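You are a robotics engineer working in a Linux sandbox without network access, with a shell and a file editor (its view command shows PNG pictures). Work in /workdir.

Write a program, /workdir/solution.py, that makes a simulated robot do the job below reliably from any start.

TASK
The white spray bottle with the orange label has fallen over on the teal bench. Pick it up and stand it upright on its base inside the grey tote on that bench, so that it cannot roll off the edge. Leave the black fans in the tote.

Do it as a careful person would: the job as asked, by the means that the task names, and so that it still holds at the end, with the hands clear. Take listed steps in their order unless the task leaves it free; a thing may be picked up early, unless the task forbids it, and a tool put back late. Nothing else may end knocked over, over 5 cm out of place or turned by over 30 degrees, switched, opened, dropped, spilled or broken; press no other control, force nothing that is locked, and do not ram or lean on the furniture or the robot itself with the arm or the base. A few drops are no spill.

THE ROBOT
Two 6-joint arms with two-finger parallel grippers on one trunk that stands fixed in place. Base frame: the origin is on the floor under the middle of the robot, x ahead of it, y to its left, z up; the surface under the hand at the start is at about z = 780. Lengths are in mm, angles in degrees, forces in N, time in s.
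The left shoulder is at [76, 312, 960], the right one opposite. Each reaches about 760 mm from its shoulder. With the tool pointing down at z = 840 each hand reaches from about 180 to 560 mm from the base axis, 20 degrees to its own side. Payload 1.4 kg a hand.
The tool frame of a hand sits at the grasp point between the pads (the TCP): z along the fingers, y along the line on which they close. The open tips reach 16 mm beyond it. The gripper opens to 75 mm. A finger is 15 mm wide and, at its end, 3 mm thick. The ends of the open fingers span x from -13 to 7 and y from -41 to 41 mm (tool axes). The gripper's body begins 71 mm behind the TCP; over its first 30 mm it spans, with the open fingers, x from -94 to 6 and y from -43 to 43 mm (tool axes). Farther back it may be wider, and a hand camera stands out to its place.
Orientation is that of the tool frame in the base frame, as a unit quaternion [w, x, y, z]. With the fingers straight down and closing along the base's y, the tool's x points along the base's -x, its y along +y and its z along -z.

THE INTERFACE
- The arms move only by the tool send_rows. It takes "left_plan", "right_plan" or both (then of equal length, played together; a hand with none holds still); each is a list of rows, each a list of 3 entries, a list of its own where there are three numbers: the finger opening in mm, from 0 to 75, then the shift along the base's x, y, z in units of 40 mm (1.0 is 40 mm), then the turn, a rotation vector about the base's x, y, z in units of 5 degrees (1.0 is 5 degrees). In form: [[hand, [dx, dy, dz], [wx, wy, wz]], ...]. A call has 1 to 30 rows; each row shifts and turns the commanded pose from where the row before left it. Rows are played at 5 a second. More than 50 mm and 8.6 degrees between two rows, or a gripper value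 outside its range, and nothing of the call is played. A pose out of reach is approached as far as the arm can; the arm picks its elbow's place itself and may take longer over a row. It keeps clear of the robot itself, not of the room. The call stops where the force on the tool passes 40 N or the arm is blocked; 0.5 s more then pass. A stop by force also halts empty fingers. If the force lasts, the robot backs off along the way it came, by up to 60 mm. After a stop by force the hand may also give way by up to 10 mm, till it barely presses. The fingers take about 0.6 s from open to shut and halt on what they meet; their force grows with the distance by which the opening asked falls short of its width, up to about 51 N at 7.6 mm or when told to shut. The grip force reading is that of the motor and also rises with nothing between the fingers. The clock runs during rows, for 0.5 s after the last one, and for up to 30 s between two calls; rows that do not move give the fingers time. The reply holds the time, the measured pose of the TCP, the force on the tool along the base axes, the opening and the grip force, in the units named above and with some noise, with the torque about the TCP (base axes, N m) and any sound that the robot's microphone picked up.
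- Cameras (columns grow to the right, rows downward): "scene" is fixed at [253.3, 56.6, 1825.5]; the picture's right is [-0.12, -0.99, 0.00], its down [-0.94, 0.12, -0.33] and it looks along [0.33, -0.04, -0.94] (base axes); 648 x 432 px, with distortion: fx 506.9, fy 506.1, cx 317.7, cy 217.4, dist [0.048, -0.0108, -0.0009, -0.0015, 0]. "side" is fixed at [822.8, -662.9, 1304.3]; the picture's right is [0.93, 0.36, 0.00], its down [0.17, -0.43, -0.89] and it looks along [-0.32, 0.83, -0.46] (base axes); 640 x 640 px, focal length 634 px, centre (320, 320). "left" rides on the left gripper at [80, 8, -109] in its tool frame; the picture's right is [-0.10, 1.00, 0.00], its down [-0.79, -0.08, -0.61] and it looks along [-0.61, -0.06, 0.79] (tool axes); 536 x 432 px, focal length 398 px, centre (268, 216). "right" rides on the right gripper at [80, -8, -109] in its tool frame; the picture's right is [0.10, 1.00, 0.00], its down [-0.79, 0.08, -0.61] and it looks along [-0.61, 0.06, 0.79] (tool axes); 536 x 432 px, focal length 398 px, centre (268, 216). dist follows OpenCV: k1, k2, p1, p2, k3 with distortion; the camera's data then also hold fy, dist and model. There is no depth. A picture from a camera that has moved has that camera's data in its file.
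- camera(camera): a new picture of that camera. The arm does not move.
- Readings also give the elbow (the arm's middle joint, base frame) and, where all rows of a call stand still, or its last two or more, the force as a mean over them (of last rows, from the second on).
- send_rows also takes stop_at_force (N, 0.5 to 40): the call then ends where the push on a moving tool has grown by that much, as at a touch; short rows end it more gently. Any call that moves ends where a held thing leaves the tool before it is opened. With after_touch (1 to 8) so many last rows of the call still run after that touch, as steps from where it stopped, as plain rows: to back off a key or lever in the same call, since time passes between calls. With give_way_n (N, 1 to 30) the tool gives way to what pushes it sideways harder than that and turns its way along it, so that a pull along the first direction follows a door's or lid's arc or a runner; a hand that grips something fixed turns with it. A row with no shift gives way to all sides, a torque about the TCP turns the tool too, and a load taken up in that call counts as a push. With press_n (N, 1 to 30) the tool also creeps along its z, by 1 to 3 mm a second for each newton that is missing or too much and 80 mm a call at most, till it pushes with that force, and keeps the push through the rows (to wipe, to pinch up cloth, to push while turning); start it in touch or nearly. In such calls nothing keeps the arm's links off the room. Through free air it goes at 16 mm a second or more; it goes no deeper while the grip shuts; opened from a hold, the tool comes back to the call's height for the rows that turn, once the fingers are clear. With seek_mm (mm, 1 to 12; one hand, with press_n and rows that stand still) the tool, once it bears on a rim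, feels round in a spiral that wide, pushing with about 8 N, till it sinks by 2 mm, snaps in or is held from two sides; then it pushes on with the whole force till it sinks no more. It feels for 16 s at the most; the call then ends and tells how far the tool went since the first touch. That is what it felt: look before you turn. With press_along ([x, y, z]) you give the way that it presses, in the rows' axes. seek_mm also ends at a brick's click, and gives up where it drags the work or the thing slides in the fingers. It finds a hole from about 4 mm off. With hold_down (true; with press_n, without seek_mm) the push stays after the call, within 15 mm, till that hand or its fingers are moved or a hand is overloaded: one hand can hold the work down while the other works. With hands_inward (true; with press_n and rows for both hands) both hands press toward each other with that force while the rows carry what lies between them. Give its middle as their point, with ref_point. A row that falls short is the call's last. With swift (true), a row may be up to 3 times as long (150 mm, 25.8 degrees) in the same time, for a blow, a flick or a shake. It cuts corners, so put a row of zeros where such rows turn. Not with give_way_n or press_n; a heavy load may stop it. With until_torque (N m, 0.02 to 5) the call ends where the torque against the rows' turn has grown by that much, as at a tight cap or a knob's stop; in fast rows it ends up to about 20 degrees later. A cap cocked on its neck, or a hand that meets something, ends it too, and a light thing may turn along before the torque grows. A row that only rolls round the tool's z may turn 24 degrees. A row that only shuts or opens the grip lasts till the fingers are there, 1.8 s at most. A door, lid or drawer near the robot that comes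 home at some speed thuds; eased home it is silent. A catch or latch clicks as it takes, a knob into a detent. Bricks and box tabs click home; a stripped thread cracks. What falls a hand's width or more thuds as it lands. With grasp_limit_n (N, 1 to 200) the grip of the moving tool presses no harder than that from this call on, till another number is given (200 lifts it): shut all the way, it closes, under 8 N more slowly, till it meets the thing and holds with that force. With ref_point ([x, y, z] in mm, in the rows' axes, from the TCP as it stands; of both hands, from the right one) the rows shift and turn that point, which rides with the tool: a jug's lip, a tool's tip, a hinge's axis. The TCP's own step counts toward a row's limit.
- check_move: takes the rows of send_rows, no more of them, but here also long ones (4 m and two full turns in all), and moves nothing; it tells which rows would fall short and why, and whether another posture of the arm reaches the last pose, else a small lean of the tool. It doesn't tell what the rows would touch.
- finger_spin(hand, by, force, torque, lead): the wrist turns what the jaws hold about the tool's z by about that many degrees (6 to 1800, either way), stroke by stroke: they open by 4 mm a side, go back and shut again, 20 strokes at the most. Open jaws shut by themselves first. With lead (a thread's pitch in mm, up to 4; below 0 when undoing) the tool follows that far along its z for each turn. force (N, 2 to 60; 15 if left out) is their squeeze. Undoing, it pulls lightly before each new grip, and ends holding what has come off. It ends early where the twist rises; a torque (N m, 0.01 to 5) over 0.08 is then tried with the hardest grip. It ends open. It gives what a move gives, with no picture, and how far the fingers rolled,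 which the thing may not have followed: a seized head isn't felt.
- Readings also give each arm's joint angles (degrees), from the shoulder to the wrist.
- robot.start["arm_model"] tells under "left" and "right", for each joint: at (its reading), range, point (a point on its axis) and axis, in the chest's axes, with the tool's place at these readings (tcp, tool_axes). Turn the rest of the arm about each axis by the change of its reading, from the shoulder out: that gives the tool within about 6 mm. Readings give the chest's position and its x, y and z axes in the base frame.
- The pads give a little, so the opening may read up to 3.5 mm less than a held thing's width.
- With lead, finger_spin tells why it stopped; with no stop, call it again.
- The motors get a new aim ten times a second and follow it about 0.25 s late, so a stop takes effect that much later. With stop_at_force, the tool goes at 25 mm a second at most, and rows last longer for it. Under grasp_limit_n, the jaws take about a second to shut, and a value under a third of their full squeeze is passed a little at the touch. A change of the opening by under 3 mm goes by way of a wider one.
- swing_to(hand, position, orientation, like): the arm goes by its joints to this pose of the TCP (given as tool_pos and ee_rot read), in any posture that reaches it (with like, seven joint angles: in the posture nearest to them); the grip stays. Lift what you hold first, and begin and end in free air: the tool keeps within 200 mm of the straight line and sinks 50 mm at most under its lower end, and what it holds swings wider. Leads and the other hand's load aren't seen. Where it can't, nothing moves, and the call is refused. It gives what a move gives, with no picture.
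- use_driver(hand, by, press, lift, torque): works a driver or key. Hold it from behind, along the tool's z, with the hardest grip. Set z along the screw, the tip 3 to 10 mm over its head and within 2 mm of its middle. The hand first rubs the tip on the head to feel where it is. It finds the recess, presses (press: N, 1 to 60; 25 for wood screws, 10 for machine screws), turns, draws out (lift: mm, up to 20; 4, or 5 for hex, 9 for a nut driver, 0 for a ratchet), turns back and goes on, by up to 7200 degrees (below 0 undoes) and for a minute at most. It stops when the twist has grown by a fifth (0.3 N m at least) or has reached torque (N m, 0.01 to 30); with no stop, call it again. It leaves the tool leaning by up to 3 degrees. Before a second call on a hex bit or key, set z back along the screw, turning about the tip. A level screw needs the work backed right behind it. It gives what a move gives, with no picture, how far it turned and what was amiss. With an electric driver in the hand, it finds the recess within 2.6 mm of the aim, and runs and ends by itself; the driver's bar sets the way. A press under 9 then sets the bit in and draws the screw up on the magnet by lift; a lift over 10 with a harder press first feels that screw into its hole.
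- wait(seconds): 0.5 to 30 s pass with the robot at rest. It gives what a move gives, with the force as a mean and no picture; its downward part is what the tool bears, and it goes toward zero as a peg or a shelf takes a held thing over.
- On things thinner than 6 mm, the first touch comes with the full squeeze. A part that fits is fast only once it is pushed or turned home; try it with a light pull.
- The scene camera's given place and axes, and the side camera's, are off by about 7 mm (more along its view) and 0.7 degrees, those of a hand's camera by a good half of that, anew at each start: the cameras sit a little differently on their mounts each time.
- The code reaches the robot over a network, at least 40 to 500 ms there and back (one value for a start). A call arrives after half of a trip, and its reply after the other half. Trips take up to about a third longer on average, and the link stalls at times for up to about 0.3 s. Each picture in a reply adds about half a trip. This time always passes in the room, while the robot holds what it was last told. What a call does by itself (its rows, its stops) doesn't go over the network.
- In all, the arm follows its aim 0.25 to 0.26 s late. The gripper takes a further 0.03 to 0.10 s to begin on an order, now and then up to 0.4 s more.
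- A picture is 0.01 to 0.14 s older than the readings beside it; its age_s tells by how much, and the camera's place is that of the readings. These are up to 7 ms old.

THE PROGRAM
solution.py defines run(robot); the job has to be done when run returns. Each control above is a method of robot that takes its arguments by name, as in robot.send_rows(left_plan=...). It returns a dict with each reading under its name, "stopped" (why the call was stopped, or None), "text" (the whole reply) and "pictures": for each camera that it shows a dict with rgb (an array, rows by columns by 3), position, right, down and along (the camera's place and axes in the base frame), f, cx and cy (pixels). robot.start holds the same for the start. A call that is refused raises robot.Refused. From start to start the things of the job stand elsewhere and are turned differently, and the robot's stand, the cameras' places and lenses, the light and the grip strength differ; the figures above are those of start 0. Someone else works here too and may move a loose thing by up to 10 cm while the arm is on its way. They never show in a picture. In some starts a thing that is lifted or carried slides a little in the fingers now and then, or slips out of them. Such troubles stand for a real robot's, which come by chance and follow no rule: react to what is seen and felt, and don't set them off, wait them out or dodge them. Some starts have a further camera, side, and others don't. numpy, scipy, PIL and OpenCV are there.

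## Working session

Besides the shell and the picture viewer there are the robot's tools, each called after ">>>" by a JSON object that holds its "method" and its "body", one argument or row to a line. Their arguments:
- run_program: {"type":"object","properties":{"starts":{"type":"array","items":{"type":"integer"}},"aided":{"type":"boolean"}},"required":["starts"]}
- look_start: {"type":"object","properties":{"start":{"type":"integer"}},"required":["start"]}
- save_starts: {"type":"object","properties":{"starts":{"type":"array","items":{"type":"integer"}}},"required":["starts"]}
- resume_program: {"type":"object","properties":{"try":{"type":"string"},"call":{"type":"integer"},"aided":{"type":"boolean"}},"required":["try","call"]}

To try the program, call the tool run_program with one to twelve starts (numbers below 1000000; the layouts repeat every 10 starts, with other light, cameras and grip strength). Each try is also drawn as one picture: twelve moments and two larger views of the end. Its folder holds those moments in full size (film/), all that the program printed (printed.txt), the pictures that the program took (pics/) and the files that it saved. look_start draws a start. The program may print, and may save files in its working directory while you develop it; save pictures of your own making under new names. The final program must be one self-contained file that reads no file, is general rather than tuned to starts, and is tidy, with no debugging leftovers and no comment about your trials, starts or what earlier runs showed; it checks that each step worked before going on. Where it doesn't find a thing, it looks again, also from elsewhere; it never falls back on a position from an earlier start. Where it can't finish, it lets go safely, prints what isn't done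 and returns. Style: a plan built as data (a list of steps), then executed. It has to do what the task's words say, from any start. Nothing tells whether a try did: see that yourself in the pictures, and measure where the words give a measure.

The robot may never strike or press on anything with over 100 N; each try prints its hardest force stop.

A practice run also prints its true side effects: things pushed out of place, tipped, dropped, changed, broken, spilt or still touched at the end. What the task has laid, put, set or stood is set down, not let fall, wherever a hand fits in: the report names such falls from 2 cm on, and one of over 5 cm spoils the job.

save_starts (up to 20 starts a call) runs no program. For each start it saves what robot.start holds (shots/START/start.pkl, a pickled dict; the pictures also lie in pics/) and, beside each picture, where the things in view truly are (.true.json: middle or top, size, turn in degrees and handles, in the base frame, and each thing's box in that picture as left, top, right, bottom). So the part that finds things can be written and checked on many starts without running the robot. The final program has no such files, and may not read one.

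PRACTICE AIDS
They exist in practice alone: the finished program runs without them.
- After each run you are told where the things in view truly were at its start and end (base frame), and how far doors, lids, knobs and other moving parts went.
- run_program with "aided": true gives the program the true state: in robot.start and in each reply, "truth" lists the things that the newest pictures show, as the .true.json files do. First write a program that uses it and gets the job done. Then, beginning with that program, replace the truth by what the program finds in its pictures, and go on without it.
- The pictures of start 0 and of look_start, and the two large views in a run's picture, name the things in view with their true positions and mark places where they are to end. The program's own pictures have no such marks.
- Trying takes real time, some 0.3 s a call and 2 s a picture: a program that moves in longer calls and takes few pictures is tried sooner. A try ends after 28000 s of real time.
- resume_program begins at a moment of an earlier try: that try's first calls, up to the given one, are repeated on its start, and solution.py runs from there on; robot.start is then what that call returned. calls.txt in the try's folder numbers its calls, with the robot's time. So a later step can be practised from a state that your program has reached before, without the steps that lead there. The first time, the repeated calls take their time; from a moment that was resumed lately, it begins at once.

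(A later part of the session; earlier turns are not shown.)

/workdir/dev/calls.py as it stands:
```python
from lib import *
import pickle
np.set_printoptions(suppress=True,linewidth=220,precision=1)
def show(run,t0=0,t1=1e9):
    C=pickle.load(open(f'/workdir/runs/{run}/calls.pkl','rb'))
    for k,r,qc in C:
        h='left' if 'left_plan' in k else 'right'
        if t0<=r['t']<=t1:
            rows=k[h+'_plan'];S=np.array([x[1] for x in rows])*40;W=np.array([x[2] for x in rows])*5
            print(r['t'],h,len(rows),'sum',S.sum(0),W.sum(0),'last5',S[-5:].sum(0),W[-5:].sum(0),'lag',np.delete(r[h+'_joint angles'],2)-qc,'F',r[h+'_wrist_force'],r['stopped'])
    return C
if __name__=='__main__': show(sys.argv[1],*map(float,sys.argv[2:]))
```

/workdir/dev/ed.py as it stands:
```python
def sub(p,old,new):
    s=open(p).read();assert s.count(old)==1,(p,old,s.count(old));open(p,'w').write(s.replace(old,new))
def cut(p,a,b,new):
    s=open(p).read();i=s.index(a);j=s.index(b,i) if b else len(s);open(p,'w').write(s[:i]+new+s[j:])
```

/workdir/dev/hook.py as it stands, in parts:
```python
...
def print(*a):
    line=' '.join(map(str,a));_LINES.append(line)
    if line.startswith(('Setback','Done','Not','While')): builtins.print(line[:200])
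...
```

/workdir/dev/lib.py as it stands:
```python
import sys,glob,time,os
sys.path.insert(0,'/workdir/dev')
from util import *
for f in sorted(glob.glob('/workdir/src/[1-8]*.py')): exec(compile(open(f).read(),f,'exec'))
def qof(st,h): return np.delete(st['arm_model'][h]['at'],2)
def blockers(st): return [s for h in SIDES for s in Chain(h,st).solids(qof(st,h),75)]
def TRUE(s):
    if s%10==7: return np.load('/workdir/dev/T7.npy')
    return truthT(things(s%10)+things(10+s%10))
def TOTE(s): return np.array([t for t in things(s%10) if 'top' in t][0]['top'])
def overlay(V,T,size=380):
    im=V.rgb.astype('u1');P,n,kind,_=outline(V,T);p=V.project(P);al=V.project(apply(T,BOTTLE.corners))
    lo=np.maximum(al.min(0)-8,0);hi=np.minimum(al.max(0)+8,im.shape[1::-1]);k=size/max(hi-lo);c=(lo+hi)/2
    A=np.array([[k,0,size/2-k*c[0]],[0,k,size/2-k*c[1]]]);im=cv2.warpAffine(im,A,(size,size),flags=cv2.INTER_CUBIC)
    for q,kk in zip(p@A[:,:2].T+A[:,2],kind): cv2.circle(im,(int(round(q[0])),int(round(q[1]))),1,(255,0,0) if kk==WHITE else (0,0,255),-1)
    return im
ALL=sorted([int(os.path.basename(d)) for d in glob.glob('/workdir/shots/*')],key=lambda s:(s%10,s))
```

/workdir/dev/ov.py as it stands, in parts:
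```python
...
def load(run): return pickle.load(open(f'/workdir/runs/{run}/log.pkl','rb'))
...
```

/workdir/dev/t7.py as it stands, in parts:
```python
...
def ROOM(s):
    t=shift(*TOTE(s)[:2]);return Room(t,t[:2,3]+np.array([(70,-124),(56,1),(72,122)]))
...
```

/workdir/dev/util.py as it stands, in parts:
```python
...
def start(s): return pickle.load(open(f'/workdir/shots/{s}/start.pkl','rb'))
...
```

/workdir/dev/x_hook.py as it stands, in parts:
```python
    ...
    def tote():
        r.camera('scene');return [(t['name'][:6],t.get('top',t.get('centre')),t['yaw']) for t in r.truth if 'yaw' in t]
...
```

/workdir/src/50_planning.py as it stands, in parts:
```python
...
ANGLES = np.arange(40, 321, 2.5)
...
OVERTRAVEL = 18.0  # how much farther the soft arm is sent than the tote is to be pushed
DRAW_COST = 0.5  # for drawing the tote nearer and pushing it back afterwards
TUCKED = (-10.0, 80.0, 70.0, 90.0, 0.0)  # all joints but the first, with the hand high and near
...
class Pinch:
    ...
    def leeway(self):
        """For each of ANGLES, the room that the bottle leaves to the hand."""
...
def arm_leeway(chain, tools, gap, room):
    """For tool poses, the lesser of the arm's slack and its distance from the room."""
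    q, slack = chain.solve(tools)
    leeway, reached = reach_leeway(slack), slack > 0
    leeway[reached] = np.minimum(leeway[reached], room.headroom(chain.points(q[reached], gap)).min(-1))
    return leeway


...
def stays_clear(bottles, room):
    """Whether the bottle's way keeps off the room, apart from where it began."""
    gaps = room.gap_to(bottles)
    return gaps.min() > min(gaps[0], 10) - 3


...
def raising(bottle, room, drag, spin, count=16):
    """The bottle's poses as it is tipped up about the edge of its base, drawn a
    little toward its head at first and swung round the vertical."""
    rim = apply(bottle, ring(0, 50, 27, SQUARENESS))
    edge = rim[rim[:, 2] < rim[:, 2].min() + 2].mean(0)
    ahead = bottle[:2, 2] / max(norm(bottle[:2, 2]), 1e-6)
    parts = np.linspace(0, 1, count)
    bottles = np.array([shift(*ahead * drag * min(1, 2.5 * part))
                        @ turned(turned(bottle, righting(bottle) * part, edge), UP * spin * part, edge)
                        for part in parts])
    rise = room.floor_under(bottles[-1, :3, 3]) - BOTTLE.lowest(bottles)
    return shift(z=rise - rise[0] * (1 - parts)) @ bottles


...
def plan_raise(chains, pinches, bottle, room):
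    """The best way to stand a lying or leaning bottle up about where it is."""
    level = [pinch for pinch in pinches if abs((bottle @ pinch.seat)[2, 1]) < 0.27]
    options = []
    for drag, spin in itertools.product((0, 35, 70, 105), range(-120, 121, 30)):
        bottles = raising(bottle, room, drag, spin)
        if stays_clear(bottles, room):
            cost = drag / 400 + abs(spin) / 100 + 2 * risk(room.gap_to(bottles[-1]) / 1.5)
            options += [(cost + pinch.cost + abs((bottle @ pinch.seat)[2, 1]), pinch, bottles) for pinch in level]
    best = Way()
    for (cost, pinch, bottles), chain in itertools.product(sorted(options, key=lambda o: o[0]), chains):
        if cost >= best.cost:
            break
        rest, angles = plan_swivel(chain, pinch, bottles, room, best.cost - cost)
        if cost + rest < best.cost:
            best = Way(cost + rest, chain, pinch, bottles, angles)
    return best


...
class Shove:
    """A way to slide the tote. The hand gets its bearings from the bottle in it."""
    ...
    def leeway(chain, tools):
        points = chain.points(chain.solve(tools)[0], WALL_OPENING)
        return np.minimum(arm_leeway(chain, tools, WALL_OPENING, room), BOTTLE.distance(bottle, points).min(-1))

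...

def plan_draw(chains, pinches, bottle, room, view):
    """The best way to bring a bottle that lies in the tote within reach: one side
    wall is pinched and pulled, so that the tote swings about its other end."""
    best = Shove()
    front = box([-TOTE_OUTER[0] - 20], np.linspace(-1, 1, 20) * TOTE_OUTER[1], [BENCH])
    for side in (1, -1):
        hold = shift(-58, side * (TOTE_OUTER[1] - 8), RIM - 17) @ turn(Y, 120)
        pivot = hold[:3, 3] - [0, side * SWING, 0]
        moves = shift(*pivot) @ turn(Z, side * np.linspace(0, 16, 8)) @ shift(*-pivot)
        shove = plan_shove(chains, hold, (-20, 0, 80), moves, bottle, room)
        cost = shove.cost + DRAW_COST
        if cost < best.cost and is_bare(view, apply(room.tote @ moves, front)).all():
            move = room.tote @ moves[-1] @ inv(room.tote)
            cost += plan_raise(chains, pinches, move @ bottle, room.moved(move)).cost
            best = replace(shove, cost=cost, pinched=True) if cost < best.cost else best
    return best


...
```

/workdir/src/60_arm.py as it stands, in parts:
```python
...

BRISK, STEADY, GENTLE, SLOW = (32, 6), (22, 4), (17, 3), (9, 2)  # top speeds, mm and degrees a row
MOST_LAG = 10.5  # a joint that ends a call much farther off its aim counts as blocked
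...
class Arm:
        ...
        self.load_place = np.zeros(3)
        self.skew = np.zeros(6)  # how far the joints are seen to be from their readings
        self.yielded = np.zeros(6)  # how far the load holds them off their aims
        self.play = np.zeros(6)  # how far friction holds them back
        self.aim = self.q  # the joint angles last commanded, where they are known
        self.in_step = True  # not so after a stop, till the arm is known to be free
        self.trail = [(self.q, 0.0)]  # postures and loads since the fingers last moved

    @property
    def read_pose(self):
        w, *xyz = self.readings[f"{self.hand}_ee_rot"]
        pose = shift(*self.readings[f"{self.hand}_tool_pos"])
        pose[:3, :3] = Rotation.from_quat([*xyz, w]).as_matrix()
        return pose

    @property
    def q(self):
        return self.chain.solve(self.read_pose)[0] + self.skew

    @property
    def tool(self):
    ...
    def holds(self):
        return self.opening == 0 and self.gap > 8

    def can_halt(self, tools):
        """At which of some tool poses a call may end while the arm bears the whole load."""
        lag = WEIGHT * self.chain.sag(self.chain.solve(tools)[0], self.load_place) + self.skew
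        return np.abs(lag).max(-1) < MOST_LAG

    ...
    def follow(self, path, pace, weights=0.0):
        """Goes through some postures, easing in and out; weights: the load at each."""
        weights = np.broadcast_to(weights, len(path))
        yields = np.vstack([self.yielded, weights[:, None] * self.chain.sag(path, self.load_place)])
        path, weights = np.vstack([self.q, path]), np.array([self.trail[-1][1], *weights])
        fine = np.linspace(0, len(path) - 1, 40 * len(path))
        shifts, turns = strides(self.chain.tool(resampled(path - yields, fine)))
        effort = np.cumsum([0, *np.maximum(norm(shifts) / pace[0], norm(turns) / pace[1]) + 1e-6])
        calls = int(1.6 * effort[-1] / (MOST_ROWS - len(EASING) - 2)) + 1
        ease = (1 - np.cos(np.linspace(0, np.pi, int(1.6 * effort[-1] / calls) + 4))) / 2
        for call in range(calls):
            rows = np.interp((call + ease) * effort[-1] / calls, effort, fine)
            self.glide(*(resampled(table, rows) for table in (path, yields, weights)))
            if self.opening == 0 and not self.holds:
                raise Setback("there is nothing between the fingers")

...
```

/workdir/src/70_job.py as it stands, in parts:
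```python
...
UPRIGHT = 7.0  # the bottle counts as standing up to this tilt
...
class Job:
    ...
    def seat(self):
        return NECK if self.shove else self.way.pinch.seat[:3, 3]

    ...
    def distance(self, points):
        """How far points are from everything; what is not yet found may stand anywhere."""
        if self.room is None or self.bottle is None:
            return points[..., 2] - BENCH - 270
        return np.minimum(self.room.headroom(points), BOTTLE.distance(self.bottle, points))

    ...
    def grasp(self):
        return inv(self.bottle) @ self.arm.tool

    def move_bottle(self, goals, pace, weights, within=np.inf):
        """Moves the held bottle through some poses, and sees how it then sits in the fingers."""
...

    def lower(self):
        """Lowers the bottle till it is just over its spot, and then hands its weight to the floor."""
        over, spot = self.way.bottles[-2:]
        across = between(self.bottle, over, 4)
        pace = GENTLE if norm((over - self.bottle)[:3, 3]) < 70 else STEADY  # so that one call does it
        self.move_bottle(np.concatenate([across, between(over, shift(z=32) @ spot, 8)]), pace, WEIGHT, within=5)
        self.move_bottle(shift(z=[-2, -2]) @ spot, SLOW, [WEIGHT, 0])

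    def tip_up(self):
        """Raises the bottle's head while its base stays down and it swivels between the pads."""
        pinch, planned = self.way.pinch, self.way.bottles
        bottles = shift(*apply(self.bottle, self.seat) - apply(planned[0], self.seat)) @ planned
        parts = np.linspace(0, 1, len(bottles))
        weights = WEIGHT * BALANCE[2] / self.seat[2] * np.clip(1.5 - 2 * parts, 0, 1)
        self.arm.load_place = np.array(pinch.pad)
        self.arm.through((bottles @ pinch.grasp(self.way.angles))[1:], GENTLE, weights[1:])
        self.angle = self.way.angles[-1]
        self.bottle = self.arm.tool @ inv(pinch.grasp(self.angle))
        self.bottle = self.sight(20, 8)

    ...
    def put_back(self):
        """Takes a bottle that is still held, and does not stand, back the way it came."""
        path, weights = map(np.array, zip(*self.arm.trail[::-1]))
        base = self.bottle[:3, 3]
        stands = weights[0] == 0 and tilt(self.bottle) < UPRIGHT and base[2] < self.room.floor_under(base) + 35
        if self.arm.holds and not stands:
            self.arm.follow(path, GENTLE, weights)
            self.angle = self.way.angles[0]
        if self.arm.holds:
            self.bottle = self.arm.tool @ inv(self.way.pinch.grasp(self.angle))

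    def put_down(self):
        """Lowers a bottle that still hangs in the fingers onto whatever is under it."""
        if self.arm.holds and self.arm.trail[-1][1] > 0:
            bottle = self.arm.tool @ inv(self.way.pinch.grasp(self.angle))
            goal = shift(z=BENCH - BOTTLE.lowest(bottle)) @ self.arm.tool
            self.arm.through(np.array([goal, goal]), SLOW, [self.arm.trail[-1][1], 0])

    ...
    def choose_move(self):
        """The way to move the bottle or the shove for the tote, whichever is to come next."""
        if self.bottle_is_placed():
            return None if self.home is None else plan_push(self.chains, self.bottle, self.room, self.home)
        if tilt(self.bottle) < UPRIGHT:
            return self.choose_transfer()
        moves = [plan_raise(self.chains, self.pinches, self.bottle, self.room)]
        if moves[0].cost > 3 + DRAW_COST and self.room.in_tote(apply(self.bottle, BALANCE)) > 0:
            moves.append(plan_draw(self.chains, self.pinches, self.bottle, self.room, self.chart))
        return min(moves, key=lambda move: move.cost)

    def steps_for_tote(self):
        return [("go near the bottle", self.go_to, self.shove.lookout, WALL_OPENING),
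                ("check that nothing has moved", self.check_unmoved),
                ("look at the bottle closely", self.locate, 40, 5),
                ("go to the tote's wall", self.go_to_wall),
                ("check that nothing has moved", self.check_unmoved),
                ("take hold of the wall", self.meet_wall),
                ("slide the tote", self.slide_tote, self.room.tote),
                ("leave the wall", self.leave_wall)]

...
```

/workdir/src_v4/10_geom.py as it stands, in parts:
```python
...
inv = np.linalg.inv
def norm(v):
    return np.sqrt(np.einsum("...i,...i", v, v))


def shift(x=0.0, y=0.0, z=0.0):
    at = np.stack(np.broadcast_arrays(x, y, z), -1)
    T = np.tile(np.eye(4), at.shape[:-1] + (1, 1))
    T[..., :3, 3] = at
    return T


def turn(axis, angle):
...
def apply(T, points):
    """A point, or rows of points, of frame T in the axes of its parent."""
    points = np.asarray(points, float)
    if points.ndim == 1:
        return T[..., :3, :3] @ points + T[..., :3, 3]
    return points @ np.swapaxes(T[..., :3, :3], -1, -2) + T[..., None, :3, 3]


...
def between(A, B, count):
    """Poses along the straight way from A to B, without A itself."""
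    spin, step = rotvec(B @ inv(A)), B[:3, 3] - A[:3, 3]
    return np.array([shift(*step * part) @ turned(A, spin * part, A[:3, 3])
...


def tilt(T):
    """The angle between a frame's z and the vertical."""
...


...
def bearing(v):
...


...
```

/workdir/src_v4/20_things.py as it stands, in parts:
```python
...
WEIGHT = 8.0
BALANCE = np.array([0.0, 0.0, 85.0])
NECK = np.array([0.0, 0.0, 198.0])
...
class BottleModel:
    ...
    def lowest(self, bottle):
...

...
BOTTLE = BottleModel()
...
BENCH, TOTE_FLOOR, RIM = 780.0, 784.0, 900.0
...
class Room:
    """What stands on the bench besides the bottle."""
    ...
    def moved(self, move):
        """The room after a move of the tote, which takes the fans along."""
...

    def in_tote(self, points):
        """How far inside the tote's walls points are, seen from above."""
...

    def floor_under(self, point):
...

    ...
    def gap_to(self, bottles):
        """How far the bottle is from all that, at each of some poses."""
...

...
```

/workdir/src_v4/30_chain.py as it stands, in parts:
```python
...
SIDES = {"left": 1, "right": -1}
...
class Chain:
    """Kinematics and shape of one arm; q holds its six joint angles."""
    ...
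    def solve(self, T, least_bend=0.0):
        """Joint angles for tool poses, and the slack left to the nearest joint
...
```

```bash
cd /workdir; python3 dev/calls.py 033_start96 140 200; grep "move l t=174\|move l t=162\|t=155" runs/033_start96/dev.txt; for s in 86 116; do echo == $s;  sed -n '/Step: lift it/,$p' runs/033_start$s/dev.txt | grep -A8 "carry it over" | cut -c1-260; done
```

```text
144.1 left 17 sum [-0.  -5.1 58.2] [-8.2 -7.6 17.2] last5 [-0.9 -1.1  1.9] [-1.7  0.5  5.2] lag [-0.3  1.2  2.8  8.1 -1.5  1.1] F [0.6, 1.9, -6.3] None
149.5 left 22 sum [-6.6 -2.6 -6.8] [-5.4  5.7 27.4] last5 [-2.   1.4 -7.2] [ 0.7  1.1 -0. ] lag [-0.2  1.6  1.9  6.4 -0.2  0.7] F [1.9, -0.1, -8.9] None
155.4 left 21 sum [ -2.2   5.7 148. ] [-0.9 -0.8 -1.1] last5 [  3.4  -2.2 -12.3] [1.  1.5 0. ] lag [-0.   2.   2.   6.6 -0.3  0.4] F [1.6, -1.6, -6.7] None
162.3 left 14 sum [61.6 -5.3 14.3] [ 0.1 -4.5 -2.1] last5 [  0.8  -0.4 -10.9] [ 1.2  2.1 -0. ] lag [0.2 1.7 2.4 7.6 0.5 0.2] F [-0.1, -0.2, -6.8] None
165.0 left 9 sum [ 5.  -1.7 -3.9] [-0.2 -0.2 -0.4] last5 [  0.6  -0.3 -10. ] [ 1.1  2.  -0. ] lag [ 0.1  2.1  2.1  7.6  0.3 -0.1] F [0.5, -0.6, -4.9] None
174.0 left 24 sum [132.9 -16.9 -99. ] [ 1.5 -1.4 -3. ] last5 [ 0.1 -0.  -3.9] [ 0.5  1.2 -0. ] lag [ 0.2  3.9  3.5 13.3 -0.2  0.2] F [0.4, 0.2, -3.7] stopped in row 24 (left hand): the arm was blocked; the commanded pose is now the measured one
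181.1 left 28 sum [-54.4  10.2 203. ] [ -6.9 -18.3   0.4] last5 [  7.   -3.2 -16.4] [1.1 2.4 0. ] lag [-0.5  9.5 -5.5 12.8  1.2 -0.7] F [1.1, -0.8, -4.7] stopped in row 28 (left hand): the arm was blocked; the commanded pose is now the measured one
186.5 left 23 sum [  5.7  -0.5 -85.8] [0.6 0.3 1. ] last5 [-0.3  0.1 -3.7] [ 0.5  1.2 -0. ] lag [ 0.1 -0.8  2.9 -3.9 -1.2  0.9] F [-8.3, 4.3, -7.5] None
190.9 left 18 sum [ -3.8   2.6 -80.9] [ 5.  11.7 -0.2] last5 [ -1.8   1.  -12.8] [ 1.   2.5 -0.1] lag [  0.1  -4.7   4.  -11.7  -1.1   2. ] F [6.4, -2.9, -0.5] None
193.0 left 4 sum [0. 0. 0.] [0. 0. 0.] last5 [0. 0. 0.] [0. 0. 0.] lag [ 0.1 -4.7  4.4 -9.7 -0.5  0.2] F [5.1, -2.3, -0.4] None
196.5 left 13 sum [-94.7 -62.5  29.7] [-0.6  0.5 -0.5] last5 [-30.1 -18.6  10.1] [-0.2  0.1 -0. ] lag [  0.2  -4.1   3.5 -14.1   0.2  -5.7] F [4.3, -2.4, -0.1] None
     move l t=155.4 n=8 w=8.0 at [ 508.  191. 1191.] err [ 2.6 -0.4 -2.9] [ 0.4  0.4 -0.2] dq [-0.2  0.5  0.  -0.3 -0.4 -0.4] gap 24.0 model [ 2.5  2.3  5.8 -0.1] q [ 33.   6.  94.  -9. 159.   0.] lag [1.6 2.  6.7 0.1]
     move l t=162.3 n=8 w=8.0 at [ 567.  187. 1194.] err [-4.5  1.3  4.6] [ 0.  -0.1  0.3] dq [ 0.2 -0.8  0.2  0.3  0.5 -0.2] gap 24.0 model [2.9 2.4 6.7 0.1] q [ 29.  17.  82. -10. 153.  -1.] lag [ 2.5  2.2  7.4 -0.1]
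     move l t=174.0 n=12 w=8.0 at [ 698.  169. 1030.] err [ -5.    0.1 -34.8] [ 2.6  6.5 -0.3] dq [ 0.1  1.   1.3  5.  -0.2  0.3] gap 23.6 model [ 1.   1.3  5.  -0.2] q [ 23.  50.  60. -11. 143.   1.] lag [ 2.8  2.3  8.3 -0.1]
== 86
Step: carry it over the spot
     move l t=225.1 n=8 w=8.0 at [ 489.  205. 1179.] err [-0.  -0.6 -0.2] [ 0.  0. -0.] dq [ 0.1 -0.   0.1 -0.   0.1  0. ] gap 23.9 model [2.4 2.3 6.  0.8] q [ -8.   1. 100.  -4.  23.  -6.] lag [1.8 2.  5.9 0.5]
     sight a=0.84 moved [ 0.2  1.3 -0.1] [-0.1  0.1  0. ] tcp_b [ -4.    0.4 248.5] z_b [57.2  0.2 -2.5] | err head [-10.  -9.  -6.] base [ -8. -11.  -6.] rot [-0.6 -0.6 -0.1] true tilt 1.1
     observe [487. 203. 927.] up [ 1. -0. 57.] yaw -60 skew [ 7.3 -1.7 -0.6] offs [[-12.0, -4.0, -7.0], [-9.0, -2.0, -7.0]] fans 3 tote [766. 139.] | err head [-11.  -9.  -8.] base [-9. -9. -8.] rot [-0.1 -0.4 -0.2] true tilt 1.1
Step: lower it
     move l t=234.3 n=12 w=8.0 at [ 698.  177. 1071.] err [-1.7 -3.   6.9] [-0.  -0.6 -0.8] dq [ 0.2 -0.1 -1.1  0.6 -0.6 -0. ] gap 23.9 model [3.7 2.4 6.8 0.6] q [-2. 53. 50. -8. 28. -5.] lag [3.  2.6 6.3 0.3]
     move l t=236.8 n=1 w=8.0 at [ 700.  181. 1058.] err [ 0.7  1.1 -6.9] [-0.2  0.4  0.3] dq [-0.1  0.1  1.4 -1.4  0.3  0.4] gap 23.9 model [3.7 2.4 6.8 0.6] q [ -2.  53.  52. -10.  29.  -4.] lag [ 3.   1.5  6.9 -0.3]
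     move l t=239.4 n=1 w=8.0 at [ 699.  180. 1069.] err [-0.6 -0.3  4.1] [ 0.2 -0.   0. ] dq [ 0.1 -0.2 -0.7  1.3  0.1 -0.4] gap 23.9 model [3.7 2.4 6.8 0.6] q [-2. 52. 50. -7. 29. -5.] lag [ 3.   3.   5.5 -0.1]
     sight a=0.80 moved [-0.4  0.1 -4.2] [-0.3  0.1 -0. ] tcp_b [ -3.7   0.7 252.7] z_b [57.2  0.3 -2.7] | err head [-11. -11.  -6.] base [ -7. -13.  -6.] rot [-0.6 -0.9 -0.1] true tilt 1.1
== 116
Step: carry it over the spot
     move l t=145.0 n=8 w=8.0 at [ 497.  207. 1185.] err [-0.6 -0.3 -2.3] [-0.1  0.6  0. ] dq [ 0.  -0.   0.2  0.4  0.1  0. ] gap 23.8 model [2.4 2.4 6.7 0.3] q [ -7.   0. 100.  -7.  28.  -1.] lag [2.  1.8 6.1 0.1]
     sight a=0.84 moved [-0.6  0.6  0.4] [-0.5 -0.4 -0.1] tcp_b [ -3.1  -4.5 248.7] z_b [57.3 -0.2 -2. ] | err head [-11.  -7.  -3.] base [-5. -9. -4.] rot [-0.4 -1.2 -0.3] true tilt 2.4
     observe [495. 206. 933.] up [ 2.  1. 57.] yaw -54 skew [ 6.  -2.3  1.3] offs [[-11.0, -21.0, -8.0], [-7.0, -5.0, -9.0]] fans 3 tote [770. 149.] | err head [-10.  -6.  -7.] base [-7. -6. -7.] rot [ 0.1 -0.7 -0. ] true tilt 2.4
Step: lower it
     move l t=153.2 n=12 w=8.0 at [ 698.  180. 1069.] err [-2.1  0.9  3.9] [-0.1 -0.2 -0.5] dq [-0.2 -0.3 -0.   0.  -0.7  0.2] gap 23.8 model [3.7 2.4 6.9 0.5] q [-2. 53. 49. -9. 27. -3.] lag [3.2 2.1 6.7 0.3]
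     sight a=0.78 moved [ 0.1 -0.2 -0. ] [-0.2 -0.1 -0.1] tcp_b [ -3.3  -4.6 248.7] z_b [57.3 -0.1 -2.2] | err head [ -9. -10.  -4.] base [ -5. -11.  -4.] rot [-0.3 -1.  -0.2] true tilt 0.7
     move l t=159.2 n=2 w=0.0 at [ 702.  179. 1025.] err [ 1.5 -0.3 -5.5] [-0.   0.2  0.5] dq [ 0.1  0.3  0.5 -0.8  0.6  0.1] gap 23.8
     sight a=0.81 moved [ 0.1 -0.   0.4] [ 0.1  0.1 -0.1] tcp_b [ -3.3  -4.6 248.4] z_b [57.3 -0.1 -2. ] | err head [ -9. -10.  -7.] base [ -7. -11.  -7.] rot [-0.2 -0.5 -0.5] true tilt 0.9
```

```bash
cd /workdir; for f in runs/02[3-9]*/dev.txt runs/03*/dev.txt; do awk -v f=$f '/^Step/{step=$0} /move [lr]/{last=$0} /left the tool|nothing between/{ if ($0 !~ /While/) print f, "|", step, "|", substr(last,6,60), "|", substr($0,1,50)}' $f; done; python3 dev/calls.py 033_start87 134 150; python3 dev/calls.py 033_start87 204 218; cat runs/033_start87/calls.txt | sed -n 25,40p | cut -c1-200
```

```text
runs/023_start51/dev.txt | Step: lift it | move l t=119.7 n=9 w=8.0 at [ 477.  223. 1101.] err [ 3.4 -4 | Setback: the move was stopped in row 19 (left hand
runs/023_start51/dev.txt | Step: lift it | move l t=170.1 n=9 w=8.0 at [ 475.  221. 1103.] err [ 7.6 -0 | Setback: the move was stopped in row 14 (left hand
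runs/023_start52/dev.txt | Step: lift it | move l t=72.8 n=8 w=8.0 at [ 520.  164. 1166.] err [ -2.4  - | Setback: the move was stopped in row 9 (left hand)
runs/023_start52/dev.txt | Step: lift it | move l t=125.8 n=9 w=8.0 at [ 529.  165. 1101.] err [ 5.7  0 | Setback: the move was stopped in row 14 (left hand
runs/023_start52/dev.txt | Step: lift it | move l t=186.8 n=8 w=8.0 at [ 514.  167. 1213.] err [-6.2 -0 | Setback: the move was stopped in row 13 (left hand
runs/023_start54/dev.txt | Step: tip it up | move l t=44.9 n=15 w=0.0 at [224. 188. 921.] err [-233.3   - | Setback: the move was stopped in row 13 (left hand
runs/033_start82/dev.txt | Step: lift it | move l t=81.6 n=8 w=8.0 at [ 527.  153. 1193.] err [-4.1 -1. | Setback: the move was stopped in row 10 (left hand
runs/033_start86/dev.txt | Step: tip it up | move l t=81.9 n=15 w=0.0 at [262. 186. 927.] err [-234.2   - | Setback: the move was stopped in row 12 (left hand
runs/033_start87/dev.txt | Step: tip it up | move l t=144.2 n=15 w=0.0 at [639. 175. 979.] err [116.8  35 | Setback: the move was stopped in row 17 (left hand
runs/033_start87/dev.txt | Step: tip it up | move l t=216.0 n=15 w=0.0 at [569. 144. 993.] err [27.4  6.5 | Setback: the move was stopped in row 14 (left hand
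134.9 left 4 sum [ 5.4 -0.5 -8.3] [0.6 0.3 0.4] last5 [ 5.4 -0.5 -8.3] [0.6 0.3 0.4] lag [-0.  -0.6  0.3 -0.  -0.4 -0.4] F [-11.3, 2.7, -1.5] None
136.2 left 3 sum [3.  2.6 0.1] [-0.7 -0.7  0.1] last5 [3.  2.6 0.1] [-0.7 -0.7  0.1] lag [ 0.2 -0.2 -0.4  0.3  0.2 -0.3] F [-2.4, -0.5, 0.8] None
139.6 left 4 sum [0. 0. 0.] [0. 0. 0.] last5 [0. 0. 0.] [0. 0. 0.] lag [ 0.1 -0.1 -0.5  0.4 -0.1 -0.1] F [-5.1, 1.6, 0.5] None
144.2 left 18 sum [-75.  -28.9  88.7] [  3.9 -11.5  -0.6] last5 [-21.   -5.3   6.2] [ 1.8 -2.9  0.3] lag [-0.6  2.9 -4.1  2.3 -1.2  0.4] F [-1.0, 1.0, 0.3] stopped in row 17 (left hand): the held thing left the tool; the commanded pose is now the measured one
148.3 left 17 sum [ 61.2  27.2 -84.1] [-2.1 11.4  0.2] last5 [ -3.9   1.1 -23.2] [ 0.2  5.2 -0.3] lag [ 0.2 -2.  -1.7 -1.3  0.8 -0.1] F [1.3, -1.4, 6.6] None
150.0 left 4 sum [0. 0. 0.] [0. 0. 0.] last5 [0. 0. 0.] [0. 0. 0.] lag [ 0.  -2.1 -1.8 -0.6  1.  -0.3] F [-3.6, 1.2, 1.8] None
207.6 left 4 sum [0. 0. 0.] [0. 0. 0.] last5 [0. 0. 0.] [0. 0. 0.] lag [-0.3  1.2 -0.5  0.1 -0.5 -0.2] F [-0.9, -0.3, -0.4] None
212.7 left 18 sum [-37.2 -15.3  81. ] [  3.7 -14.1  -0.7] last5 [-19.5  -5.7   5.4] [-0.4  3.8 -0.6] lag [-0.3  3.6  0.6  2.6 -1.2  0.1] F [-3.4, 2.5, -6.9] None
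216.0 left 18 sum [-109.3  -33.3    8.8] [  7.7 -19.5  -0.8] last5 [-16.2  -5.1   0.2] [ 1.2 -5.2  0.1] lag [ -4.4   1.2 -10.9  21.6  -5.9   7.7] F [-4.4, 1.1, 0.7] stopped in row 14 (left hand): the held thing left the tool; the commanded pose is now the measured one
217.9 left 4 sum [0. 0. 0.] [0. 0. 0.] last5 [0. 0. 0.] [0. 0. 0.] lag [-0.  -0.   0.1 -0.1 -0.1 -0. ] F [-2.1, -0.1, -0.3] None
25 126.4 s send_rows
26 126.5 s camera
27 129.3 s send_rows
28 129.5 s camera
29 131.5 s send_rows
30 132.8 s send_rows
31 133.0 s camera
32 134.9 s send_rows
33 136.2 s send_rows
34 136.4 s camera
35 139.6 s send_rows
36 139.8 s camera
37 144.2 s send_rows
38 148.3 s send_rows
39 150.0 s send_rows
40 153.3 s send_rows
```

>>> {"method": "run_program", "body": {
  "starts": [28,39],
  "aided": true
}}

```text
start 28: the simulator could not run this start; take another

start 39: the simulator could not run this start; take another
```

```bash
cd /workdir; cat > dev/t16.py <<'E'
from t7 import *
import pickle
L=pickle.load(open('/workdir/runs/033_start87/log.pkl','rb'))
e=L[-1];B=e['guess'];room=Room(*e['room']);st=start(7);chains=[Chain(h,st) for h in SIDES]
print(B.round(2),room, (inv(room.tote)@B).round(2))
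for drag,spin in itertools.product((0,35,70,105),(-60,-30,0,30)):
    b=raising(B,room,drag,spin);print(drag,spin,stays_clear(b,room),room.gap_to(b).round())
for p in P:
    if abs((B@p.seat)[2,1])<0.27:
        tools=B@p.grasp(ANGLES);q,sl=chains[0].solve(tools);lee=arm_leeway(chains[0],tools,p.opening,room)
        ok=np.isfinite(p.leeway)&(sl>0)
        print(p.seat[:3,3],bearing(p.seat[:3,0]),[(a,round(s),round(l),round(pl)) for a,s,l,pl in zip(ANGLES[ok],sl[ok],lee[ok],p.leeway[ok])][::2])
E
cd dev; python3 t16.py; cat ../src/10_geom.py | sed -n 1,40p
```

```text
[[  0.27   0.05   0.96 482.03]
 [ -0.96  -0.     0.27 132.18]
 [  0.02  -1.     0.05 808.97]
 [  0.     0.     0.     1.  ]] Room(tote=array([[  0.96,  -0.27,   0.  , 640.41],
       [  0.27,   0.96,   0.  ,  62.2 ],
       [  0.  ,   0.  ,   1.  ,   0.  ],
       [  0.  ,   0.  ,   0.  ,   1.  ]]), fans=array([[697.34,  73.98],
       [742.87, -44.12],
       [682.33, 194.39]])) [[  -0.      0.05    1.   -133.65]
 [  -1.     -0.02    0.    110.09]
 [   0.02   -1.      0.05  808.97]
 [   0.      0.      0.      1.  ]]
0 -60 False [-3. -8. -7. -7. -8. -6. -6. -7. -8. -8. -8. -7. -8. -6. -1.  1.]
0 -30 False [-3. -7. -8. -8. -7. -6. -7. -8. -7. -7. -8. -7. -7. -8. -8. -4.]
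0 0 False [-3. -6. -7. -8. -7. -5. -6. -8. -8. -8. -8. -8. -7. -7. -7. -8.]
0 30 False [-3. -7. -8. -8. -7. -5. -6. -8. -7. -7. -7. -8. -8. -7. -7. -2.]
35 -60 False [-3. -2. -3. -4. -4. -4. -4. -7. -7. -7. -8. -8. -6. -8. -7. -7.]
35 -30 False [-3. -1. -1. -1. -0.  0.  1. -3. -7. -8. -6. -7. -8. -8. -8. -8.]
35 0 False [-3. -0.  0.  1.  2.  4.  5.  1. -2. -6. -8. -8. -7. -7. -8. -8.]
35 30 False [-3. -1. -1. -8. -0.  1.  2. -3. -7. -8. -6. -8. -7. -7. -8. -8.]
70 -60 False [-3. -4. -5. -7.  4. 23. 23. 22. 21. 19. 16. 13. 11. 10.  9.  9.]
70 -30 False [-3. -5. -8. -7.  4. 22. 21. 21. 20. 20. 18. 17. 15. 14. 12. 10.]
70 0 False [-3. -6. -6. -6.  5. 21. 21. 21. 21. 21. 21. 21. 21. 20. 18. 16.]
70 30 False [-3. -6. -6. -8.  4. 11. 10. 11. 12. 14. 16. 19. 16. 14. 12. 10.]
105 -60 False [-3. -7. -7. -4.  1. 11. 16. 18. 20. 19. 17. 16. 14. 13. 13. 13.]
105 -30 False [-3. -7. -8. -4. -1. 10. 19. 21. 20. 20. 18. 17. 15. 14. 12. 11.]
105 0 False [-3. -8. -8. -6. -1.  8. 18. 21. 21. 21. 21. 21. 21. 21. 21. 21.]
105 30 False [-3. -7. -5. -7. -0. 10. 10. 10. 12. 14. 16. 19. 23. 27. 32. 38.]
[  0.   0. 198.] 90.0 [(np.float64(40.0), 57, 3, -30), (np.float64(45.0), 46, 3, -18), (np.float64(50.0), 28, 2, -8), (np.float64(55.0), 10, 2, 6)]
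[  0.   0. 198.] 105.00000000000001 []
[  0.   0. 198.] -90.00000000000001 []
[  0.   0. 198.] -75.00000000000003 []
import itertools
import re
from dataclasses import dataclass, replace
from functools import cached_property, reduce

import cv2
import numpy as np
from scipy import ndimage
from scipy.interpolate import make_interp_spline
from scipy.spatial import ConvexHull
from scipy.spatial.transform import Rotation

# ------------------------------------------------------------------ geometry
# Lengths are in mm and angles in degrees. A pose is a 4 x 4 matrix; most
# helpers also take stacks of them.

X, Y, Z = 0, 1, 2
UP = np.array([0.0, 0.0, 1.0])
inv = np.linalg.inv


def norm(v):
    return np.sqrt(np.einsum("...i,...i", v, v))


def shift(x=0.0, y=0.0, z=0.0):
    at = np.stack(np.broadcast_arrays(x, y, z), -1)
    T = np.tile(np.eye(4), at.shape[:-1] + (1, 1))
    T[..., :3, 3] = at
    return T


def turn(axis, angle):
    angle = np.radians(angle)
    i, j = (axis + 1) % 3, (axis + 2) % 3
    T = np.tile(np.eye(4), np.shape(angle) + (1, 1))
    T[..., i, i] = T[..., j, j] = np.cos(angle)
    T[..., j, i], T[..., i, j] = np.sin(angle), -np.sin(angle)
    return T
```

```bash
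cd /workdir; cat > dev/t17.py <<'E'
# coverage of the planner for fallen bottles
from t7 import *
import pickle
is_bare=lambda v,p:np.ones(p.shape[:-2],bool)
import lib; lib.is_bare=is_bare
def lying(rng,room,kind):
    while True:
        yaw=rng.uniform(-180,180)
        if kind=='bench':
            c=np.array([rng.uniform(330,600),rng.uniform(-100,330)])
        else: c=apply(room.tote,np.array([rng.uniform(-110,40),rng.uniform(-150,150),0]))[:2]
        roll=rng.choice([90,-90])
        R=turn(Z,yaw)@turn(Y,90)@turn(Z,roll)
        if kind=='lean':
            R=turn(Z,yaw)@turn(Y,90-rng.uniform(22,50))@turn(Z,roll)
        B=shift(*c)@R@shift(z=-100)
        B=shift(z=(BENCH if kind=='bench' else TOTE_FLOOR)-BOTTLE.lowest(B))@B
        g=room.gap_to(B)
        inside=room.in_tote(apply(B,BOTTLE.points))
        if kind=='bench' and g>0 and inside.max()<0: return B
        if kind=='flat' and g>-2 and inside.min()>-2: return B
        if kind=='lean' and room.in_tote(B[:3,3])>0:
            P_=apply(B,BOTTLE.points);d=room.distance(P_);i=d.argmin()
            if -2<d[i]<1.5 and P_[i,2]>RIM-8 and apply(inv(B),P_[i])[2]>100: return B
def solve(chains,B,room):
    out=[]
    for k in range(3):
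        w=plan_raise(chains,P,B,room)
        s=plan_draw(chains,P,B,room,None) if w.cost>3+DRAW_COST and room.in_tote(apply(B,BALANCE))>0 else Shove()
        if s.cost<w.cost:
            out.append(f'draw{s.cost:.1f}');m=room.tote@s.moves[-1]@inv(room.tote);room=room.moved(m);B=m@B
        else: return out+[f'{w.cost:.1f}'],w
    return out,w
if __name__=='__main__':
  for kind,lay,drawn,n in eval(sys.argv[1]):
    rng=np.random.default_rng(lay);st=start(lay);chains=[Chain(h,st) for h in SIDES];room=ROOM(lay)
    if drawn: room=room.moved(shift(630,55)@turn(Z,16)@inv(room.tote))
    ok=0;res=[];t=time.time()
    for i in range(n):
        B=lying(rng,room,kind);o,w=solve(chains,B,room);ok+=w.cost<np.inf
        nb=apply(inv(room.tote) if kind!='bench' else np.eye(4),apply(B,NECK))[:2].round().astype(int).tolist()
        res.append(f"{nb}h{bearing(B[:3,2]):.0f}t{tilt(B):.0f}:{'/'.join(o)}")
    print(kind,lay,drawn,ok,'/',n,f'{time.time()-t:.0f}s',' '.join(res),flush=True)
E
cd dev; (python3 t17.py "[('flat',7,1,14),('lean',7,1,14),('bench',2,0,14)]" > /tmp/a.txt 2>&1 &  python3 t17.py "[('flat',2,0,12),('lean',2,0,12),('flat',6,0,8)]" > /tmp/b.txt 2>&1; wait); cat /tmp/a.txt /tmp/b.txt
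```

```text
flat 7 1 6 / 14 92s [9, -38]h-56t90:inf [-51, -31]h-67t90:draw5.1/draw3.8/3.0 [-25, 59]h96t90:draw4.8/4.0 [-61, -88]h-87t90:inf [-1, 40]h95t90:inf [-51, 83]h113t90:draw6.2/draw4.2/3.3 [-33, 43]h94t90:inf [-3, -58]h-63t90:inf [7, 60]h77t90:draw5.2/4.3 [-46, 54]h107t90:draw5.3/draw4.1/3.2 [-49, -30]h-66t90:draw5.0/draw3.7/2.9 [-32, 97]h101t90:inf [-28, 117]h96t90:inf [-22, -52]h-71t90:inf
lean 7 1 11 / 14 60s [47, 133]h63t65:draw4.0/3.2 [69, 28]h-22t68:2.8 [-101, 94]h127t64:draw5.6/5.0 [44, 128]h52t68:draw3.2/2.5 [67, -132]h6t66:draw3.3/2.6 [-135, -131]h-134t55:inf [-11, 205]h96t48:draw3.6/2.9 [-6, -157]h-61t62:draw4.1/3.3 [-140, -147]h-139t55:inf [86, -65]h8t66:draw2.9/2.1 [-137, 69]h157t42:inf [-21, -197]h-61t48:draw2.6/1.9 [87, -179]h-19t58:draw3.5/2.8 [27, 129]h71t67:draw4.2/3.5
bench 2 0 14 / 14 41s [418, 152]h-86t90:3.2 [312, 149]h-160t90:3.0 [389, 108]h-126t90:2.6 [457, -13]h-39t90:2.3 [370, 243]h153t90:3.7 [282, -74]h-141t90:2.7 [418, 284]h119t90:3.5 [485, -43]h8t90:2.6 [384, 403]h121t90:2.9 [333, 73]h-118t90:2.5 [261, 194]h-139t90:2.9 [539, 381]h42t90:2.4 [502, 42]h-98t90:3.7 [312, -104]h-175t90:3.6
flat 2 0 0 / 12 42s [-34, 93]h75t90:inf [-21, 30]h78t90:inf [-5, 35]h69t90:inf [-65, -105]h-87t90:inf [-65, -69]h-90t90:inf [-14, 64]h67t90:inf [-21, -32]h-82t90:inf [-27, 15]h87t90:inf [0, 16]h63t90:inf [-65, -120]h-102t90:inf [-71, -118]h-98t90:inf [14, -50]h-63t90:inf
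lean 2 0 0 / 12 38s [5, -189]h-56t48:inf [-133, 144]h135t50:inf [-137, -149]h-144t50:inf [-130, 23]h-137t58:inf [30, -125]h-57t66:inf [-153, -164]h-157t48:inf [-145, -151]h-159t47:inf [-16, -218]h-89t54:inf [-132, 183]h132t50:inf [87, -32]h20t66:inf [67, 58]h25t67:inf [116, 4]h7t60:inf
flat 6 0 0 / 8 15s [-50, -84]h-98t90:inf [-41, 43]h84t90:inf [0, 37]h73t90:inf [-38, 83]h79t90:inf [-14, -28]h-79t90:inf [-34, 24]h92t90:inf [-62, 63]h100t90:inf [-51, -26]h-89t90:inf
```

```bash
cd /workdir; cp -r src src_v5; python3 - <<'E'
exec(open('dev/ed.py').read())
p='src/50_planning.py'
sub(p,"DRAW_COST = 0.5  # for drawing the tote nearer and pushing it back afterwards","DRAW_COST = 1.0  # for drawing the tote nearer and pushing it back afterwards\nDRAGS = ((0, 1), (35, 0.4), (70, 0.4), (75, 0.75), (105, 0.4))  # how far, and in what part of the way up")
sub(p,'''    little toward its head at first and swung round the vertical."""''','''    little toward its head and swung round the vertical."""''')
sub(p,"shift(*ahead * drag * min(1, 2.5 * part))","shift(*ahead * drag[0] * min(1, part / drag[1]))")
sub(p,"itertools.product((0, 35, 70, 105), range(-120, 121, 30))","itertools.product(DRAGS, range(-120, 121, 30))")
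sub(p,"cost = drag / 400 + abs(spin) / 100","cost = drag[0] * drag[1] / 160 + abs(spin) / 100")
sub(p,'''def plan_draw(chains, pinches, bottle, room, view):
    """The best way to bring a bottle that lies in the tote within reach: one side
    wall is pinched and pulled, so that the tote swings about its other end."""
    best = Shove()
''','''def plan_rescue(chains, pinches, bottle, room, view, draws=3):
    """The best first move for a fallen bottle. It is raised, or, if it lies far off in the
    tote, a side wall is pinched and pulled, so that the tote swings about its other end."""
    best = plan_raise(chains, pinches, bottle, room)
    if best.cost < 3 + DRAW_COST or not draws or room.in_tote(apply(bottle, BALANCE)) < 0:
        return best
''')
sub(p,"            cost += plan_raise(chains, pinches, move @ bottle, room.moved(move)).cost\n","            cost += plan_rescue(chains, pinches, move @ bottle, room.moved(move), view, draws - 1).cost\n")
sub(p,"        if cost < best.cost and is_bare(view, apply(room.tote @ moves, front)).all():","        if cost + 2 < best.cost and is_bare(view, apply(room.tote @ moves, front)).all():")
p='src/70_job.py'
cut(p,"        moves = [plan_raise(self.chains","    def steps_for_tote","        return plan_rescue(self.chains, self.pinches, self.bottle, self.room, self.chart)\n\n")
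cut(p,"    def lower(self):","    def tip_up",'''    def lower(self):
        """Lowers the bottle till it is just over its spot, and then hands its weight to the floor.
        Where the wrist cannot hold it still that low, it goes on till the floor takes half of it."""
        over, spot = self.way.bottles[-2:]
        low = shift(z=32) @ spot
        way = [*between(self.bottle, over, 4), *between(over, low, 8)]
        length = norm((over - self.bottle)[:3, 3]) + norm((over - spot)[:3, 3])
        pace = np.multiply(GENTLE, np.clip(length / 190, 1, 2))  # so that one call does it
        if self.arm.can_halt(low @ self.grasp):
            self.move_bottle(np.array(way), pace, WEIGHT, within=5)
        else:
            self.move_bottle(np.array([*way, spot, spot]), pace, [WEIGHT] * (len(way) + 1) + [WEIGHT / 2])
        self.move_bottle(shift(z=[-2, -2]) @ spot, SLOW, [self.arm.load, 0])

''')
sub(p,'''        """Takes a bottle that is still held, and does not stand, back the way it came."""
        path, weights = map(np.array, zip(*self.arm.trail[::-1]))
        base = self.bottle[:3, 3]
        stands = weights[0] == 0 and tilt(self.bottle) < UPRIGHT and base[2] < self.room.floor_under(base) + 35
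        if self.arm.holds and not stands:
            self.arm.follow(path, GENTLE, weights)
''','''        """Takes a bottle that is still held, and does not as good as stand, back the way it came."""
        base = self.bottle[:3, 3]
        stands = tilt(self.bottle) < UPRIGHT and base[2] < self.room.floor_under(base) + 35
        if self.arm.holds and not stands:
            path, weights = map(np.array, zip(*self.arm.trail[::-1]))
            self.arm.follow(path, GENTLE, weights)
''')
sub(p,"if self.arm.holds and self.arm.trail[-1][1] > 0:","if self.arm.holds and self.arm.load > 0:")
sub(p,"SLOW, [self.arm.trail[-1][1], 0])","SLOW, [self.arm.load, 0])")
p='src/60_arm.py'
sub(p,"BRISK, STEADY, GENTLE, SLOW = (32, 6), (22, 4), (17, 3), (9, 2)","BRISK, GENTLE, SLOW = (32, 6), (17, 3), (9, 2)")
sub(p,'''    def can_halt(self, tools):''','''    @property
    def load(self):
        return self.trail[-1][1]

    def can_halt(self, tools):''')
sub(p,"np.array([self.trail[-1][1], *weights])","np.array([self.load, *weights])")
s=open('dev/t17.py').read()
a=s.index("def solve");b=s.index("if __name__")
s=s[:a]+'''def solve(chains,B,room):
    out=[]
    for k in range(5):
        w=plan_rescue(chains,P,B,room,None)
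        if isinstance(w,Shove):
            out.append('L' if w.holds[-1][1,3]>0 else 'R');m=room.tote@w.moves[-1]@inv(room.tote);room=room.moved(m);B=m@B
        else: return out+[f'{w.cost:.1f}'],w
    return out,w
'''+s[b:]
open('dev/t17.py','w').write(s)
E
grep -n STEADY src/*; cd dev; (python3 t17.py "[('flat',7,1,14),('lean',7,1,14)]" > /tmp/a.txt 2>&1 &  python3 t17.py "[('flat',2,0,8),('lean',2,0,12)]" > /tmp/b.txt 2>&1; wait); cat /tmp/a.txt /tmp/b.txt
```

```text
Still running in the background as job /tmp/bash_jobs.1000/815c22a5c0ca (pid 7018).
```

```bash
cat /tmp/a.txt /tmp/b.txt
```

```text
flat 7 1 14 / 14 538s [9, -38]h-56t90:R/L/3.8 [-51, -31]h-67t90:L/4.2 [-25, 59]h96t90:R/4.0 [-61, -88]h-87t90:R/R/3.3 [-1, 40]h95t90:R/L/3.8 [-51, 83]h113t90:L/L/3.2 [-33, 43]h94t90:R/R/3.0 [-3, -58]h-63t90:R/L/3.2 [7, 60]h77t90:R/4.3 [-46, 54]h107t90:L/4.4 [-49, -30]h-66t90:L/4.2 [-32, 97]h101t90:R/R/3.2 [-28, 117]h96t90:R/R/4.2 [-22, -52]h-71t90:R/L/3.7
lean 7 1 14 / 14 122s [47, 133]h63t65:R/3.2 [69, 28]h-22t68:2.8 [-101, 94]h127t64:R/4.9 [44, 128]h52t68:R/2.5 [67, -132]h6t66:R/2.6 [-135, -131]h-134t55:L/L/L/2.6 [-11, 205]h96t48:R/2.9 [-6, -157]h-61t62:L/3.3 [-140, -147]h-139t55:L/L/4.6 [86, -65]h8t66:L/2.1 [-137, 69]h157t42:R/R/R/4.6 [-21, -197]h-61t48:L/1.9 [87, -179]h-19t58:R/2.8 [27, 129]h71t67:R/3.5
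flat 2 0 8 / 8 497s [-34, 93]h75t90:R/R/L/3.5 [-21, 30]h78t90:R/L/4.5 [-5, 35]h69t90:R/L/4.7 [-65, -105]h-87t90:R/R/R/4.3 [-65, -69]h-90t90:R/R/R/3.8 [-14, 64]h67t90:R/R/R/3.1 [-21, -32]h-82t90:R/R/3.7 [-27, 15]h87t90:R/R/R/3.4
lean 2 0 9 / 12 218s [5, -189]h-56t48:L/L/2.6 [-133, 144]h135t50:R/R/R/3.6 [-137, -149]h-144t50:inf [-130, 23]h-137t58:L/L/L/4.0 [30, -125]h-57t66:R/L/2.7 [-153, -164]h-157t48:inf [-145, -151]h-159t47:inf [-16, -218]h-89t54:R/L/L/3.5 [-132, 183]h132t50:R/R/R/3.7 [87, -32]h20t66:R/R/2.1 [67, 58]h25t67:R/R/2.4 [116, 4]h7t60:R/L/2.4
```

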